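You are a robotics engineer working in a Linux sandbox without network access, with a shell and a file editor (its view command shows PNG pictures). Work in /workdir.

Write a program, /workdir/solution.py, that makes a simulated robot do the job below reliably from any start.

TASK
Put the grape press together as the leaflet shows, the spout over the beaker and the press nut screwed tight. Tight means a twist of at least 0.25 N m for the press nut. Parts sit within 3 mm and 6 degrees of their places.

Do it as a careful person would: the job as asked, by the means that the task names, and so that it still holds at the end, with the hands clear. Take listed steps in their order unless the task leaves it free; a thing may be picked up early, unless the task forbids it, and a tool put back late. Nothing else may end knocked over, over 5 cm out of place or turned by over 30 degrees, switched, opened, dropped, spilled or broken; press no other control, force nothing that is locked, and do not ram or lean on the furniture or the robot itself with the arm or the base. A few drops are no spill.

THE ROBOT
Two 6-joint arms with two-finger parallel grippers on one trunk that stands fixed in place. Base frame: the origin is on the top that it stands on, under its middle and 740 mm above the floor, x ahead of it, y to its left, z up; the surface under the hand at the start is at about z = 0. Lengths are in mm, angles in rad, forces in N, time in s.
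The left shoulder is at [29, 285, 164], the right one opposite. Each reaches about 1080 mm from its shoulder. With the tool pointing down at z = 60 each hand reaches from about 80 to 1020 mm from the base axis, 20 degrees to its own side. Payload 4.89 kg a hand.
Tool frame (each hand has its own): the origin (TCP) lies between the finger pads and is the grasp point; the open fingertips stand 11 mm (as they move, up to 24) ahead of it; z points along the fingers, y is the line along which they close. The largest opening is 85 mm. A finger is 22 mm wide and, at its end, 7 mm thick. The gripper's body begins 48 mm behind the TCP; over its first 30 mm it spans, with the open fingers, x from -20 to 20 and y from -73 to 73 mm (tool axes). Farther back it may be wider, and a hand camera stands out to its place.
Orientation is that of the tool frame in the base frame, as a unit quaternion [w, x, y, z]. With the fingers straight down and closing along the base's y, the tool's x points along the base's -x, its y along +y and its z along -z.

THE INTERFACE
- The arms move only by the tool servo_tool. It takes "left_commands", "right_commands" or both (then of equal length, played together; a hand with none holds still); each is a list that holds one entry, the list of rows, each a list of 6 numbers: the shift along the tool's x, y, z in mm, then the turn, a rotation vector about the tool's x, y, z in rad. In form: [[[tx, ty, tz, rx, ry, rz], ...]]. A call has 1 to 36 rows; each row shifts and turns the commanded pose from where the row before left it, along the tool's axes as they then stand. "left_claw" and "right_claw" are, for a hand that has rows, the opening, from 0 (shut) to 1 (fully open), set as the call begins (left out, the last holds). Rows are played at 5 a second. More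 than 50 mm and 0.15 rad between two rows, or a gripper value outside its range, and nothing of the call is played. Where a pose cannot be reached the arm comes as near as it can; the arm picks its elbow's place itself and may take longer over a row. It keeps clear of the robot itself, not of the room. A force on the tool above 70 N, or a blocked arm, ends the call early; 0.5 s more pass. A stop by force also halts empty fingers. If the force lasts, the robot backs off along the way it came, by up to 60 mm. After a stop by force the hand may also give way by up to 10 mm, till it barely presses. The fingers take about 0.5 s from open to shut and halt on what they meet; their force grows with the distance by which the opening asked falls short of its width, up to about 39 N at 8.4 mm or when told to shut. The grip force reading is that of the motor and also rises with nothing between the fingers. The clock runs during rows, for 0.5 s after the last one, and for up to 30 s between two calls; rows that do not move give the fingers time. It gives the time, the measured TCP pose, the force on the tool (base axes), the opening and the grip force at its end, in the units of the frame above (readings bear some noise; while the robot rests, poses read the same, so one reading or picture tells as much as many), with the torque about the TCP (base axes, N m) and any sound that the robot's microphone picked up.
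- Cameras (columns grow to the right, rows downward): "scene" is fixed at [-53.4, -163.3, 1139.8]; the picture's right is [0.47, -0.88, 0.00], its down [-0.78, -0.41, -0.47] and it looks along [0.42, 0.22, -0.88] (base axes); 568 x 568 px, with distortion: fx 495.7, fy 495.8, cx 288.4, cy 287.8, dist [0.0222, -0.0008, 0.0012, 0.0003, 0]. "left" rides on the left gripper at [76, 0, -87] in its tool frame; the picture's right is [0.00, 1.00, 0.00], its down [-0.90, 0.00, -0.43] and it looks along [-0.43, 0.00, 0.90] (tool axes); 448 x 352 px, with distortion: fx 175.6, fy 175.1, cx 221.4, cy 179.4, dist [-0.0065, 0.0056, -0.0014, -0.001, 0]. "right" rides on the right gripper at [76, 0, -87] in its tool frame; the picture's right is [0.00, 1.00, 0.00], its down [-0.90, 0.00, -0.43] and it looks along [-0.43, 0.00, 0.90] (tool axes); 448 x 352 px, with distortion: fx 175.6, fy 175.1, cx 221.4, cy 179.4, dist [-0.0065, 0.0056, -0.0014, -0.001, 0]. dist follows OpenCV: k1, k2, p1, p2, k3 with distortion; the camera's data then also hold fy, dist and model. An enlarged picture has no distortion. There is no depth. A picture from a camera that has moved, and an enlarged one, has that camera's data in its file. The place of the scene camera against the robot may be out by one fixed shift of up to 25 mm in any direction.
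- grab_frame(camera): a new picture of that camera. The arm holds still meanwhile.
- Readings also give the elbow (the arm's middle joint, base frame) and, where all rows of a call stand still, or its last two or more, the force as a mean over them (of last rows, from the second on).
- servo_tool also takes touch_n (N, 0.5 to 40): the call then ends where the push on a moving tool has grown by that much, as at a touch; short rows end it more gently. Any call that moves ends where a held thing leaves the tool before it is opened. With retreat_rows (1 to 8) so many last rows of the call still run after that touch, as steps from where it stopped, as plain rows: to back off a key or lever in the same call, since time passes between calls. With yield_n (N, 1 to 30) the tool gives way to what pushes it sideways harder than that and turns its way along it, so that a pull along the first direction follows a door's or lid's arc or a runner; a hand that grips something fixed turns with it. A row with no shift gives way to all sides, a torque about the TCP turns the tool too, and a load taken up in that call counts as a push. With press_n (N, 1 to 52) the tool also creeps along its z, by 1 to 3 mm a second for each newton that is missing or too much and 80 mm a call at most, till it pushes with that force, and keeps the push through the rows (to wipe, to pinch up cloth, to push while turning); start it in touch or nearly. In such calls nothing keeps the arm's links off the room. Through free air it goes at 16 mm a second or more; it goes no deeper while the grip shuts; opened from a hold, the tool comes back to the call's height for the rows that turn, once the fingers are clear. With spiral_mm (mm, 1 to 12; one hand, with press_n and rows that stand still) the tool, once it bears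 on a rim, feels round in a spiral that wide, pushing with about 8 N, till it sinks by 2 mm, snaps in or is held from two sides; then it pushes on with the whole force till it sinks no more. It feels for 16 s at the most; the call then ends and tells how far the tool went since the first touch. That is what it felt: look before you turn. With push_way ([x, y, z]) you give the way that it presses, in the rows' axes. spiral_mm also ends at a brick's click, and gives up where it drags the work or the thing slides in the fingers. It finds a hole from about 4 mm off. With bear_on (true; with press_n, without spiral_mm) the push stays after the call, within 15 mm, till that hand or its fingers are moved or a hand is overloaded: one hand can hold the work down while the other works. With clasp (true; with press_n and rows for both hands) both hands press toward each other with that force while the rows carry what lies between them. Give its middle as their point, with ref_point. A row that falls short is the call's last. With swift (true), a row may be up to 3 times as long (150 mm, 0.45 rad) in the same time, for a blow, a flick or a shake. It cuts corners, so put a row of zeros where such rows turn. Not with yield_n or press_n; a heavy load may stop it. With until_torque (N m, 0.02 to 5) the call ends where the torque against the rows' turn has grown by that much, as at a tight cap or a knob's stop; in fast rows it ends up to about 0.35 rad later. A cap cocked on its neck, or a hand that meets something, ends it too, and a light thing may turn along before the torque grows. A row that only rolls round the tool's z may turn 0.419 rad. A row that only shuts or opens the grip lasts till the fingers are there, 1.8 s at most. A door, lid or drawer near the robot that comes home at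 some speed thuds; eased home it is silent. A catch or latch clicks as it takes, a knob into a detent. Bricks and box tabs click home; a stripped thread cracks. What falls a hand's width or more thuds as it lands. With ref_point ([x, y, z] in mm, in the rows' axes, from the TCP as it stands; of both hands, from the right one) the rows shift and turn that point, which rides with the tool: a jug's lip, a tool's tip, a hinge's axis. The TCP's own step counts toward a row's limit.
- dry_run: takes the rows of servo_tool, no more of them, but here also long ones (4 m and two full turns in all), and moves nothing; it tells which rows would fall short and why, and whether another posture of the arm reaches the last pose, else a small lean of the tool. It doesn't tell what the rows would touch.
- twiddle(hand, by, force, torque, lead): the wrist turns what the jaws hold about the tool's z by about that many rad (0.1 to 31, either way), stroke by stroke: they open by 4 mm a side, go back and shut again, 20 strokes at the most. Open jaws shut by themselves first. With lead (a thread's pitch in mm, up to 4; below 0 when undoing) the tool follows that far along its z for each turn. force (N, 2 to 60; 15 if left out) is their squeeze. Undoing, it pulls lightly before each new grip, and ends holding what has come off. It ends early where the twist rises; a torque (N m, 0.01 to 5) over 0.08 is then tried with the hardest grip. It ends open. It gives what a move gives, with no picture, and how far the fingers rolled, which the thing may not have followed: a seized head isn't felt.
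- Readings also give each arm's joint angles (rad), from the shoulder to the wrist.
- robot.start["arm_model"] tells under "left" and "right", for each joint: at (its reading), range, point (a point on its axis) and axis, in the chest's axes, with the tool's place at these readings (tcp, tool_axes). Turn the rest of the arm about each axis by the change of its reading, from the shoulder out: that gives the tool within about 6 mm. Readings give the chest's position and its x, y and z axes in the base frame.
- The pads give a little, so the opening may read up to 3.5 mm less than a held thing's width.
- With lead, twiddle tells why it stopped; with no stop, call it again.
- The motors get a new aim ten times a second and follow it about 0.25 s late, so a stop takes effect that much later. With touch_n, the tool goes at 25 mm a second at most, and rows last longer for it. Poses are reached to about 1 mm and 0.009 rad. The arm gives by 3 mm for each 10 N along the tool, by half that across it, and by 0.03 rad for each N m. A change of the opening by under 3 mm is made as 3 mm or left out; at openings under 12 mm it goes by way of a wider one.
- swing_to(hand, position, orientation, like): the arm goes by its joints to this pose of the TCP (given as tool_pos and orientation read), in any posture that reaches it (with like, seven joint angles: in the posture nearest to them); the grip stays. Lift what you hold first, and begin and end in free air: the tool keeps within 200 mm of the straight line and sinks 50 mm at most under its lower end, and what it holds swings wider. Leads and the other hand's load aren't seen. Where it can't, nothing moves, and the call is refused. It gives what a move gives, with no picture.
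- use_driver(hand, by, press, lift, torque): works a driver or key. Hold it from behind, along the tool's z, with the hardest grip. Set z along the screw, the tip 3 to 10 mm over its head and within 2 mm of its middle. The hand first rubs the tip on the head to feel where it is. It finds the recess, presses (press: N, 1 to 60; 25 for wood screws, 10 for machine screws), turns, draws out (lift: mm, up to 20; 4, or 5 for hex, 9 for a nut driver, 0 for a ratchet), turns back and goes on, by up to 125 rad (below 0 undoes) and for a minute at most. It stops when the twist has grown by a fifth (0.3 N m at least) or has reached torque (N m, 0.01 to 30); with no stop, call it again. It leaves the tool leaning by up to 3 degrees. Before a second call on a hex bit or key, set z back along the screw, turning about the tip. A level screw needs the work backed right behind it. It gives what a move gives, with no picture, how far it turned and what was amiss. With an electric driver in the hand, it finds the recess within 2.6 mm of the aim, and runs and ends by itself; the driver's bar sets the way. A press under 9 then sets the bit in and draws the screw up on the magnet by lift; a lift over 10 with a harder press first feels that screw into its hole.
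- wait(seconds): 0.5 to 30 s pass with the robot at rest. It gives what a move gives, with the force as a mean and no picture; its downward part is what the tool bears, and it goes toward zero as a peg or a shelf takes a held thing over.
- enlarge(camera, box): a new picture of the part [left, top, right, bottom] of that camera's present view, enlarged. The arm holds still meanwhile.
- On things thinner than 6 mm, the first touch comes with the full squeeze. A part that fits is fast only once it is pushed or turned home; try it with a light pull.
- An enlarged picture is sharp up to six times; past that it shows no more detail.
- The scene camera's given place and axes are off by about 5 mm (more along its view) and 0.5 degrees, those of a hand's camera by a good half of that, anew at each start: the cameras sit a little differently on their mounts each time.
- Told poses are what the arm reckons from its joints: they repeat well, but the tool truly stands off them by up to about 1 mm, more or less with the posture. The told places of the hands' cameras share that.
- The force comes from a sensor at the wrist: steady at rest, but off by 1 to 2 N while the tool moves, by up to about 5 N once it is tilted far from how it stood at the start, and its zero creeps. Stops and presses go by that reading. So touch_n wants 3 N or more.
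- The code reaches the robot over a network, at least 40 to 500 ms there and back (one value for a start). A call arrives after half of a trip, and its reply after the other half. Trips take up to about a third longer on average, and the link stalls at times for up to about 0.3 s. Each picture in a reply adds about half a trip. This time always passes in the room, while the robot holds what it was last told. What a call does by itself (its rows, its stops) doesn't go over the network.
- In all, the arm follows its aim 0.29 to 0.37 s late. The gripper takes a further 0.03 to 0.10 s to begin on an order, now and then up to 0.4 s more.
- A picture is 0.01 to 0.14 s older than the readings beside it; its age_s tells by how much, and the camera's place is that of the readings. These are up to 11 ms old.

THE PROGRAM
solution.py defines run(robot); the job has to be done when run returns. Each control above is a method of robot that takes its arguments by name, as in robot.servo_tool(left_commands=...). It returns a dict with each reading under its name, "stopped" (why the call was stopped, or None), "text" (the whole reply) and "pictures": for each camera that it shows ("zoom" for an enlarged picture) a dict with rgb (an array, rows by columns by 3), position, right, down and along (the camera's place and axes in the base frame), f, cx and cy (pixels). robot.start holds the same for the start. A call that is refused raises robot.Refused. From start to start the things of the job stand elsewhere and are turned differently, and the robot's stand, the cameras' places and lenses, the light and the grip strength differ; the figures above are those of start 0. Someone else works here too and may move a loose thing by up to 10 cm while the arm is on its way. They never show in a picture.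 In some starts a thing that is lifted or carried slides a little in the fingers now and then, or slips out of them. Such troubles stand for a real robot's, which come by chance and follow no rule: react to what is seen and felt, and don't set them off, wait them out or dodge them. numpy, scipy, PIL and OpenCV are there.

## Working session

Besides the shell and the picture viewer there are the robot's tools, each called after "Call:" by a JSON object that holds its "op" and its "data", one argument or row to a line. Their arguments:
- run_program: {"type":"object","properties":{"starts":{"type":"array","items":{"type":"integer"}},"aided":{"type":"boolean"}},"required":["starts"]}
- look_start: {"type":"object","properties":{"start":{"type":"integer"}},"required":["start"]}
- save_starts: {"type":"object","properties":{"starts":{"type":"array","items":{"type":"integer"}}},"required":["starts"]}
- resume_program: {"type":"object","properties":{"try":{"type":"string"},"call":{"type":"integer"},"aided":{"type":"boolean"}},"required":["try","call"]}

Start 0 reads:
time_s: 0.0
left_tool_pos: [533.3, 174.0, 286.9]
left_orientation: [0.0, -0.001, 1.0, -0.001]
left_wrist_force: [0.0, 0.0, 0.0]
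left_moment: [0.0, 0.0, 0.0]
left_gripper_width: 85.1
left_gripper_force: 0.0
left_joint angles: [0.225, 0.068, 0.0, 1.653, 1.721, 1.569, 0.227]
left_elbow: [86.9, 407.2, 588.0]
right_tool_pos: [534.4, -337.2, 316.6]
right_orientation: [0.001, 0.001, 1.0, 0.0]
right_wrist_force: [0.0, 0.0, 0.0]
right_moment: [0.0, 0.0, 0.0]
right_gripper_width: 85.1
right_gripper_force: 0.1
right_joint angles: [-0.11, -0.068, 0.0, 1.714, 1.648, 1.571, -0.108]
right_elbow: [31.9, -410.0, 588.0]
chest position: [-0.3, -0.2, 164.1]
chest axes: [[1.0, 0.0, 0.0], [0.0, 1.0, 0.0], [0.0, 0.0, 1.0]]
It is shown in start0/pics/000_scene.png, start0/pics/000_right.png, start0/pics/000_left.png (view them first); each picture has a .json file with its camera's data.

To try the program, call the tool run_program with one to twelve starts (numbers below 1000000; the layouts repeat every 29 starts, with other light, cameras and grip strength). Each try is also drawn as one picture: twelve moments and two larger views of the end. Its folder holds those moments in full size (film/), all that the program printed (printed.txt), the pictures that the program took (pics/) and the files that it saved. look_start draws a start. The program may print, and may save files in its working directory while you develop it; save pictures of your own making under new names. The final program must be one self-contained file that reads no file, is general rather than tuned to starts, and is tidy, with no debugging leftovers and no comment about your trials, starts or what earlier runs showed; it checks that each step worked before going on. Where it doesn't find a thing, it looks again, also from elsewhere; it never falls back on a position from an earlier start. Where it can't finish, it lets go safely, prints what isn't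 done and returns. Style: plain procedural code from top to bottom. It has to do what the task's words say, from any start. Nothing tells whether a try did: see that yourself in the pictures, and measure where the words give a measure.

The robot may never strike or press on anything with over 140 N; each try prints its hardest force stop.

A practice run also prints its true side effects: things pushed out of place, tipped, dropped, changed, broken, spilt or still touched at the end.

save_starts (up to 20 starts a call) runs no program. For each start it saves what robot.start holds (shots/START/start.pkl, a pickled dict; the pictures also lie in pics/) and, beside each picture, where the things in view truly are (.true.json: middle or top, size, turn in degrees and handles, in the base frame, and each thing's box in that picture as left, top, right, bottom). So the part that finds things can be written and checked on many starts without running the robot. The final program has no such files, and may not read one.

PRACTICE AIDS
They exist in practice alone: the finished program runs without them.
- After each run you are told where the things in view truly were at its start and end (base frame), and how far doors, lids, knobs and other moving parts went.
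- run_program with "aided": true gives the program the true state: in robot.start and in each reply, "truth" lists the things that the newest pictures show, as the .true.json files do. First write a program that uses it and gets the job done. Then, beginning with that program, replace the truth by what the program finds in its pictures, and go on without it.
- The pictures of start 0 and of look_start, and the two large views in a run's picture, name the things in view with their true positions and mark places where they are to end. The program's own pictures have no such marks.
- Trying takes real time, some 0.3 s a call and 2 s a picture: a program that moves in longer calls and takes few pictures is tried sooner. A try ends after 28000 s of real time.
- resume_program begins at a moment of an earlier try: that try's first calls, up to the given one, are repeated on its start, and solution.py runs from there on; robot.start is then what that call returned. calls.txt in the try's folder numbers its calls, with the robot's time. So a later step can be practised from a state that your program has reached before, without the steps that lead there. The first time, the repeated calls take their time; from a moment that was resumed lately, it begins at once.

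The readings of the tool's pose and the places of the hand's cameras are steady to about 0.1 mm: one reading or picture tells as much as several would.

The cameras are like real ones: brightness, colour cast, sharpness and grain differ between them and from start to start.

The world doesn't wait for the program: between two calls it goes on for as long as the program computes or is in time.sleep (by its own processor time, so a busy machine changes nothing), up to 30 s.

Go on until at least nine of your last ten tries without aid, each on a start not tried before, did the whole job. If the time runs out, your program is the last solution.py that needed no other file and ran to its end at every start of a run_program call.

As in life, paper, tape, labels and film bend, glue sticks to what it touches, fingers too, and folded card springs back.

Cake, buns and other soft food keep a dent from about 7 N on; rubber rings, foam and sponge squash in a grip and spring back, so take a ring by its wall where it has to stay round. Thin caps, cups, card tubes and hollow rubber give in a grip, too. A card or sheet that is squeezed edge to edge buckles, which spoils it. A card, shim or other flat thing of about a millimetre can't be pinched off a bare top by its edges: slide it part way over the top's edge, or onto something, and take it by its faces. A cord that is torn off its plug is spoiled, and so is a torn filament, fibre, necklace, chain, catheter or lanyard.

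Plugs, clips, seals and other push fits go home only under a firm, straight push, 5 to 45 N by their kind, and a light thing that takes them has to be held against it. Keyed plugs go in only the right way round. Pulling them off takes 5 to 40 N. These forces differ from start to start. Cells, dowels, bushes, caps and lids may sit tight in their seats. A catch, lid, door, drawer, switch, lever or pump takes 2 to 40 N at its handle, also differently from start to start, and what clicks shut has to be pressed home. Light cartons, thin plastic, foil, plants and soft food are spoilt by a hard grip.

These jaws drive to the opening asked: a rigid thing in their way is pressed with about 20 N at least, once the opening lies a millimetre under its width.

```bash
cd /workdir; ls -laR . | head -50; cat start0/pics/*.json; nproc; free -g; python3 -V
```

```text
.:
total 16
drwxr-xr-x  4 agent agent 4096 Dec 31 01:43 .
drwxr-xr-x 22 root  root  4096 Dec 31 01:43 ..
drwxr-xr-x  2 agent agent 4096 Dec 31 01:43 pics
drwxr-xr-x  3 agent agent 4096 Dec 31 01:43 start0

./pics:
total 8
drwxr-xr-x 2 agent agent 4096 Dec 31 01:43 .
drwxr-xr-x 4 agent agent 4096 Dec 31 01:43 ..

./start0:
total 12
drwxr-xr-x 3 agent agent 4096 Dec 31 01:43 .
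drwxr-xr-x 4 agent agent 4096 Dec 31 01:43 ..
drwxr-xr-x 2 agent agent 4096 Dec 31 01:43 pics

./start0/pics:
total 940
drwxr-xr-x 2 agent agent   4096 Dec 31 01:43 .
drwxr-xr-x 3 agent agent   4096 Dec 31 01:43 ..
-rw-r--r-- 1 agent agent    270 Jan  1  1970 000_left.json
-rw-r--r-- 1 agent agent 241197 Jan  1  1970 000_left.png
-rw-r--r-- 1 agent agent    273 Jan  1  1970 000_right.json
-rw-r--r-- 1 agent agent 236625 Jan  1  1970 000_right.png
-rw-r--r-- 1 agent agent    275 Jan  1  1970 000_scene.json
-rw-r--r-- 1 agent agent 460644 Jan  1  1970 000_scene.png
{"position": [458.1, 174.5, 373.7], "right": [-0.0036, 1.0, 0.0003], "down": [0.9034, 0.0031, 0.4288], "along": [0.4288, 0.0018, -0.9034], "f": 175.6, "cx": 221.4, "cy": 179.4, "fy": 175.1, "dist": [-0.0065, 0.0056, -0.0014, -0.001, 0], "model": "radial", "age_s": 0.04}{"position": [456.3, -336.3, 403.5], "right": [-0.0002, 1.0, 0.0015], "down": [0.9026, -0.0004, 0.4307], "along": [0.4307, 0.0014, -0.9026], "f": 175.6, "cx": 221.4, "cy": 179.4, "fy": 175.1, "dist": [-0.0065, 0.0056, -0.0014, -0.001, 0], "model": "radial", "age_s": 0.032}{"position": [-53.4, -163.3, 1139.8], "right": [0.4687, -0.8833, 0.0], "down": [-0.7794, -0.4136, -0.4707], "along": [0.4158, 0.2206, -0.8823], "f": 495.7, "cx": 288.4, "cy": 287.8, "fy": 495.8, "dist": [0.0222, -0.0008, 0.0012, 0.0003, 0], "model": "radial", "age_s": 0.058}2
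               total        used        free      shared  buff/cache   available
Mem:               3           0           3           0           0           3
Swap:              0           0           0
Python 3.13.15
```

View /workdir/start0/pics/000_scene.png

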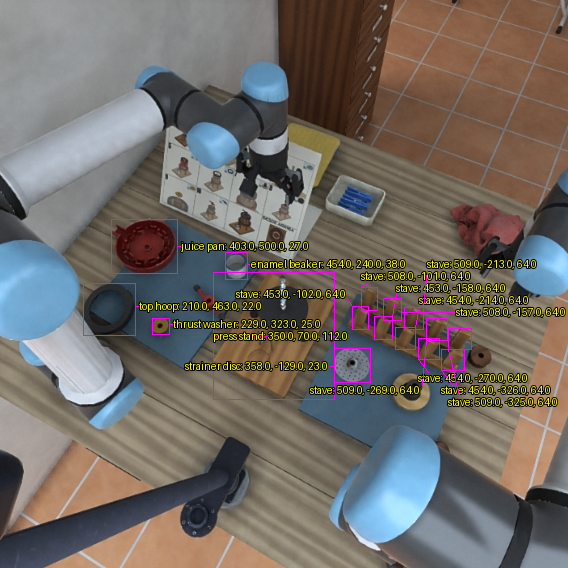

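View /workdir/start0/pics/000_right.png

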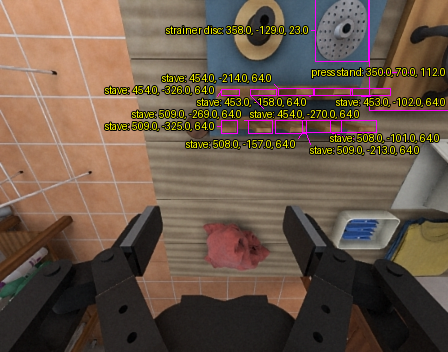

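View /workdir/start0/pics/000_left.png

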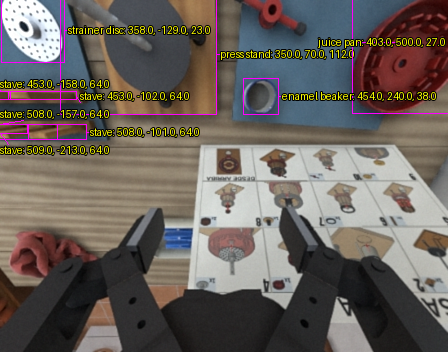

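Call:
{"op": "save_starts", "data": {
  "starts": [0,1,2,3,4,5,6,7,8,9,10,11,12,13,14,15,16,17,18,19]
}}

```text
shots/0: start.pkl, pics/000_scene.true.json, pics/000_right.true.json, pics/000_left.true.json
shots/1: start.pkl, pics/000_scene.true.json, pics/000_right.true.json, pics/000_left.true.json
shots/2: start.pkl, pics/000_scene.true.json, pics/000_right.true.json, pics/000_left.true.json
shots/3: start.pkl, pics/000_scene.true.json, pics/000_right.true.json, pics/000_left.true.json
shots/4: start.pkl, pics/000_scene.true.json, pics/000_right.true.json, pics/000_left.true.json
shots/5: start.pkl, pics/000_scene.true.json, pics/000_right.true.json, pics/000_left.true.json
shots/6: start.pkl, pics/000_scene.true.json, pics/000_right.true.json, pics/000_left.true.json
shots/7: start.pkl, pics/000_scene.true.json, pics/000_right.true.json, pics/000_left.true.json
shots/8: start.pkl, pics/000_scene.true.json, pics/000_right.true.json, pics/000_left.true.json
shots/9: start.pkl, pics/000_scene.true.json, pics/000_right.true.json, pics/000_left.true.json
shots/10: start.pkl, pics/000_scene.true.json, pics/000_right.true.json, pics/000_left.true.json
shots/11: start.pkl, pics/000_scene.true.json, pics/000_right.true.json, pics/000_left.true.json
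shots/12: start.pkl, pics/000_scene.true.json, pics/000_right.true.json, pics/000_left.true.json
shots/13: start.pkl, pics/000_scene.true.json, pics/000_right.true.json, pics/000_left.true.json
shots/14: start.pkl, pics/000_scene.true.json, pics/000_right.true.json, pics/000_left.true.json
shots/15: start.pkl, pics/000_scene.true.json, pics/000_right.true.json, pics/000_left.true.json
shots/16: start.pkl, pics/000_scene.true.json, pics/000_right.true.json, pics/000_left.true.json
shots/17: start.pkl, pics/000_scene.true.json, pics/000_right.true.json, pics/000_left.true.json
shots/18: start.pkl, pics/000_scene.true.json, pics/000_right.true.json, pics/000_left.true.json
shots/19: start.pkl, pics/000_scene.true.json, pics/000_right.true.json, pics/000_left.true.json
```

```bash
cd /workdir; ls -R shots | head -30; cat shots/0/pics/*scene*.true.json; python3 -c "
import pickle
d=pickle.load(open('shots/0/start.pkl','rb'))
for k,v in d.items():
    if k!='pictures': print(k,':',v)
for k,v in d['pictures'].items():
    print(k,{a:(b if a!='rgb' else b.shape) for a,b in v.items()})
"; pip list 2>/dev/null
```

```text
shots:
0
1
10
11
12
13
14
15
16
17
18
19
2
3
4
5
6
7
8
9

shots/0:
pics
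start.pkl

shots/0/pics:
000_left.json
000_left.png
000_left.true.json
{"time_s": 0.0, "things": [{"name": "press stand", "centre": [350.0, 70.0, 112.0], "size": [190.0, 270.0, 225.0], "yaw": -90.0, "tilt": 0, "foot_top_z": [0.0, 225.0], "box": [213, 272, 334, 399]}, {"name": "juice pan", "centre": [403.0, 500.0, 27.0], "size": [157.0, 186.0, 26.0], "yaw": 178.0, "tilt": 0, "foot_top_z": [14.0, 40.0], "box": [111, 219, 177, 273]}, {"name": "top hoop", "centre": [210.0, 463.0, 22.0], "size": [130.0, 130.0, 18.0], "yaw": -22.0, "tilt": 12, "foot_top_z": [-3.0, 47.0], "box": [83, 283, 135, 335]}, {"name": "enamel beaker", "centre": [454.0, 240.0, 38.0], "size": [52.0, 52.0, 47.0], "yaw": -94.0, "tilt": 0, "foot_top_z": [14.0, 61.0], "box": [225, 252, 247, 279]}, {"name": "thrust washer", "centre": [229.0, 323.0, 25.0], "size": [41.0, 39.0, 5.0], "yaw": -94.0, "tilt": 0, "foot_top_z": [22.0, 27.0], "box": [152, 318, 169, 334]}, {"name": "stave", "centre": [453.0, -102.0, 64.0], "size": [26.0, 9.0, 100.0], "yaw": -90.0, "tilt": 0, "foot_top_z": [14.0, 114.0], "box": [352, 306, 368, 329]}, {"name": "stave", "centre": [453.0, -158.0, 64.0], "size": [26.0, 9.0, 100.0], "yaw": -90.0, "tilt": 0, "foot_top_z": [14.0, 114.0], "box": [374, 316, 392, 339]}, {"name": "stave", "centre": [454.0, -214.0, 64.0], "size": [26.0, 9.0, 100.0], "yaw": -90.0, "tilt": 0, "foot_top_z": [14.0, 114.0], "box": [395, 327, 415, 349]}, {"name": "stave", "centre": [454.0, -270.0, 64.0], "size": [26.0, 9.0, 100.0], "yaw": -90.0, "tilt": 0, "foot_top_z": [14.0, 114.0], "box": [418, 338, 439, 359]}, {"name": "stave", "centre": [454.0, -326.0, 64.0], "size": [26.0, 9.0, 100.0], "yaw": -90.0, "tilt": 0, "foot_top_z": [14.0, 114.0], "box": [441, 349, 464, 370]}, {"name": "stave", "centre": [508.0, -101.0, 64.0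], "size": [26.0, 9.0, 100.0], "yaw": -90.0, "tilt": 0, "foot_top_z": [14.0, 114.0], "box": [361, 287, 377, 310]}, {"name": "stave", "centre": [508.0, -157.0, 64.0], "size": [26.0, 9.0, 100.0], "yaw": -90.0, "tilt": 0, "foot_top_z": [14.0, 114.0], "box": [383, 298, 401, 320]}, {"name": "stave", "centre": [509.0, -213.0, 64.0], "size": [26.0, 9.0, 100.0], "yaw": -90.0, "tilt": 0, "foot_top_z": [14.0, 114.0], "box": [404, 307, 423, 329]}, {"name": "stave", "centre": [509.0, -269.0, 64.0], "size": [26.0, 9.0, 100.0], "yaw": -90.0, "tilt": 0, "foot_top_z": [14.0, 114.0], "box": [426, 318, 447, 340]}, {"name": "stave", "centre": [509.0, -325.0, 64.0], "size": [26.0, 9.0, 100.0], "yaw": -90.0, "tilt": 0, "foot_top_z": [14.0, 114.0], "box": [448, 328, 471, 349]}, {"name": "strainer disc", "centre": [358.0, -129.0, 23.0], "size": [85.0, 85.0, 17.0], "yaw": -90.0, "tilt": 0, "foot_top_z": [14.0, 31.0], "box": [334, 348, 370, 382]}]}stopped : None
text : time_s: 0.0
left_tool_pos: [533.3, 174.0, 286.9]
left_orientation: [0.0, -0.001, 1.0, -0.001]
left_wrist_force: [0.0, 0.0, 0.0]
left_moment: [0.0, 0.0, 0.0]
left_gripper_width: 85.1
left_gripper_force: 0.0
left_joint angles: [0.225, 0.068, 0.0, 1.653, 1.721, 1.569, 0.227]
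left_elbow: [86.9, 407.2, 588.0]
right_tool_pos: [534.4, -337.2, 316.6]
right_orientation: [0.001, 0.001, 1.0, 0.0]
right_wrist_force: [0.0, 0.0, 0.0]
right_moment: [0.0, 0.0, 0.0]
right_gripper_width: 85.1
right_gripper_force: 0.1
right_joint angles: [-0.11, -0.068, 0.0, 1.714, 1.648, 1.571, -0.108]
right_elbow: [31.9, -410.0, 588.0]
chest position: [-0.3, -0.2, 164.1]
chest axes: [[1.0, 0.0, 0.0], [0.0, 1.0, 0.0], [0.0, 0.0, 1.0]]
time_s : 0.0
left_tool_pos : [533.3, 174.0, 286.9]
left_orientation : [0.0, -0.001, 1.0, -0.001]
left_wrist_force : [0.0, 0.0, 0.0]
left_moment : [0.0, 0.0, 0.0]
left_gripper_width : 85.1
left_gripper_force : 0.0
left_joint angles : [0.225, 0.068, 0.0, 1.653, 1.721, 1.569, 0.227]
left_elbow : [86.9, 407.2, 588.0]
right_tool_pos : [534.4, -337.2, 316.6]
right_orientation : [0.001, 0.001, 1.0, 0.0]
right_wrist_force : [0.0, 0.0, 0.0]
right_moment : [0.0, 0.0, 0.0]
right_gripper_width : 85.1
right_gripper_force : 0.1
right_joint angles : [-0.11, -0.068, 0.0, 1.714, 1.648, 1.571, -0.108]
right_elbow : [31.9, -410.0, 588.0]
chest position : [-0.3, -0.2, 164.1]
chest axes : [[1.0, 0.0, 0.0], [0.0, 1.0, 0.0], [0.0, 0.0, 1.0]]
arm_model : {'left': {'at': [0.2248, 0.06789, 0.0, 1.65352, 1.72142, 1.56957, 0.22707], 'range': [[-2.96706, 2.96706], [-1.65806, 1.95477], [0.0, 0.0], [0.03491, 2.86234], [-1.15192, 4.76475], [-2.96706, 2.96706], [-3.05433, 3.05433]], 'point': [[60.0, 420.0, 0.0], [29.2, 285.5, 0.0], [29.2, 285.5, 0.0], [86.6, 406.7, 424.1], [464.4, 320.3, 365.2], [436.1, 196.5, 365.2], [533.5, 174.1, 265.2]], 'axis': [[0.0, 0.0, -1.0], [0.223, 0.9748, 0.0], [0.0, 0.0, 0.0], [0.223, 0.9748, 0.0], [-0.223, -0.9748, 0.0], [0.9748, -0.223, -0.0001], [0.0004, 0.0012, 1.0]], 'slides': [False, False, False, False, False, False, False], 'tcp': [533.4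, 173.9, 123.1], 'tool_axes': [[-1.0, -0.0022, 0.0004], [-0.0022, 1.0, -0.0012], [-0.0004, -0.0012, -1.0]]}, 'right': {'at': [-0.10926, -0.06789, 0.0, 1.71409, 1.64777, 1.57062, -0.10786], 'range': [[-2.96706, 2.96706], [-1.65806, 1.95477], [0.0, 0.0], [0.03491, 2.86234], [-1.15192, 4.76475], [-2.96706, 2.96706], [-3.05433, 3.05433]], 'point': [[60.0, -420.0, 0.0], [75.0, -282.8, 0.0], [75.0, -282.8, 0.0], [32.1, -409.9, 424.1], [420.6, -452.5, 394.5], [434.5, -326.3, 394.5], [534.0, -337.2, 294.7]], 'axis': [[0.0, 0.0, 1.0], [0.109, 0.994, 0.0], [0.0, 0.0, 0.0], [0.109, 0.994, 0.0], [-0.109, -0.994, 0.0], [-0.994, 0.109, -0.0017], [0.0017, -0.0001, -1.0]], 'slides': [False, False, False, False, False, False, False], 'tcp': [534.3, -337.2, 152.7], 'tool_axes': [[-1.0, 0.0014, -0.0017], [0.0014, 1.0, -0.0001], [0.0017, -0.0001, -1.0]]}}
scene {'position': array([ -53.4, -163.3, 1139.8]), 'right': array([ 0.4687, -0.8833,  0.    ]), 'down': array([-0.7794, -0.4136, -0.4707]), 'along': array([ 0.4158,  0.2206, -0.8823]), 'f': 495.7, 'cx': 288.4, 'cy': 287.8, 'fy': 495.8, 'dist': array([ 0.0222, -0.0008,  0.0012,  0.0003,  0.    ]), 'model': 'radial', 'age_s': 0.058, 'rgb': (568, 568, 3)}
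right {'position': array([ 456.3, -336.3,  403.5]), 'right': array([-2.0e-04,  1.0e+00,  1.5e-03]), 'down': array([ 9.026e-01, -4.000e-04,  4.307e-01]), 'along': array([ 0.4307,  0.0014, -0.9026]), 'f': 175.6, 'cx': 221.4, 'cy': 179.4, 'fy': 175.1, 'dist': array([-0.0065,  0.0056, -0.0014, -0.001 ,  0.    ]), 'model': 'radial', 'age_s': 0.032, 'rgb': (352, 448, 3)}
left {'position': array([458.1, 174.5, 373.7]), 'right': array([-3.6e-03,  1.0e+00,  3.0e-04]), 'down': array([0.9034, 0.0031, 0.4288]), 'along': array([ 0.4288,  0.0018, -0.9034]), 'f': 175.6, 'cx': 221.4, 'cy': 179.4, 'fy': 175.1, 'dist': array([-0.0065,  0.0056, -0.0014, -0.001 ,  0.    ]), 'model': 'radial', 'age_s': 0.04, 'rgb': (352, 448, 3)}
```

Call:
{"op": "save_starts", "data": {
  "starts": [20,21,22,23,24,25,26,27,28,29,30,31,32,33,34,35,36,37,38,39]
}}

```text
shots/20: start.pkl, pics/000_scene.true.json, pics/000_right.true.json, pics/000_left.true.json
shots/21: start.pkl, pics/000_scene.true.json, pics/000_right.true.json, pics/000_left.true.json
shots/22: start.pkl, pics/000_scene.true.json, pics/000_right.true.json, pics/000_left.true.json
shots/23: start.pkl, pics/000_scene.true.json, pics/000_right.true.json, pics/000_left.true.json
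shots/24: start.pkl, pics/000_scene.true.json, pics/000_right.true.json, pics/000_left.true.json
shots/25: start.pkl, pics/000_scene.true.json, pics/000_right.true.json, pics/000_left.true.json
shots/26: start.pkl, pics/000_scene.true.json, pics/000_right.true.json, pics/000_left.true.json
shots/27: start.pkl, pics/000_scene.true.json, pics/000_right.true.json, pics/000_left.true.json
shots/28: start.pkl, pics/000_scene.true.json, pics/000_right.true.json, pics/000_left.true.json
shots/29: start.pkl, pics/000_scene.true.json, pics/000_right.true.json, pics/000_left.true.json
shots/30: start.pkl, pics/000_scene.true.json, pics/000_right.true.json, pics/000_left.true.json
shots/31: start.pkl, pics/000_scene.true.json, pics/000_right.true.json, pics/000_left.true.json
shots/32: start.pkl, pics/000_scene.true.json, pics/000_right.true.json, pics/000_left.true.json
shots/33: start.pkl, pics/000_scene.true.json, pics/000_right.true.json, pics/000_left.true.json
shots/34: start.pkl, pics/000_scene.true.json, pics/000_right.true.json, pics/000_left.true.json
shots/35: start.pkl, pics/000_scene.true.json, pics/000_right.true.json, pics/000_left.true.json
shots/36: start.pkl, pics/000_scene.true.json, pics/000_right.true.json, pics/000_left.true.json
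shots/37: start.pkl, pics/000_scene.true.json, pics/000_right.true.json, pics/000_left.true.json
shots/38: start.pkl, pics/000_scene.true.json, pics/000_right.true.json, pics/000_left.true.json
shots/39: start.pkl, pics/000_scene.true.json, pics/000_right.true.json, pics/000_left.true.json
```

```bash
cd /workdir; mkdir -p my; python3 -c "
import pickle, numpy as np, cv2
from PIL import Image
for b in range(0,20,6):
    ims=[]
    for s in range(b,b+6):
        try:
            d=pickle.load(open(f'shots/{s}/start.pkl','rb'))
        except Exception as e: break
        im=d['pictures']['scene']['rgb'].copy()
        cv2.putText(im,str(s),(10,30),0,1,(255,255,0),2)
        ims.append(im)
    while len(ims)<6: ims.append(np.zeros_like(ims[0]))
    Image.fromarray(np.vstack([np.hstack(ims[:3]),np.hstack(ims[3:])])).save(f'my/sheet{b}.png')
"; python3 -c "
import numpy, scipy, cv2, PIL; print(numpy.__version__, scipy.__version__, cv2.__version__, PIL.__version__)
import importlib
for m in ['matplotlib','torch','sklearn','numba','mujoco','skimage']:
    try: importlib.import_module(m); print(m,'ok')
    except Exception as e: print(m,'no')
"; which gcc g++ cc
```

```text
2.3.5 1.16.1 4.12.0 12.3.0
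matplotlib no
torch no
sklearn no
numba no
mujoco ok
skimage nowhich: no gcc in (/usr/local/sbin:/usr/local/bin:/usr/sbin:/usr/bin:/sbin:/bin)
which: no g++ in (/usr/local/sbin:/usr/local/bin:/usr/sbin:/usr/bin:/sbin:/bin)
which: no cc in (/usr/local/sbin:/usr/local/bin:/usr/sbin:/usr/bin:/sbin:/bin)
```

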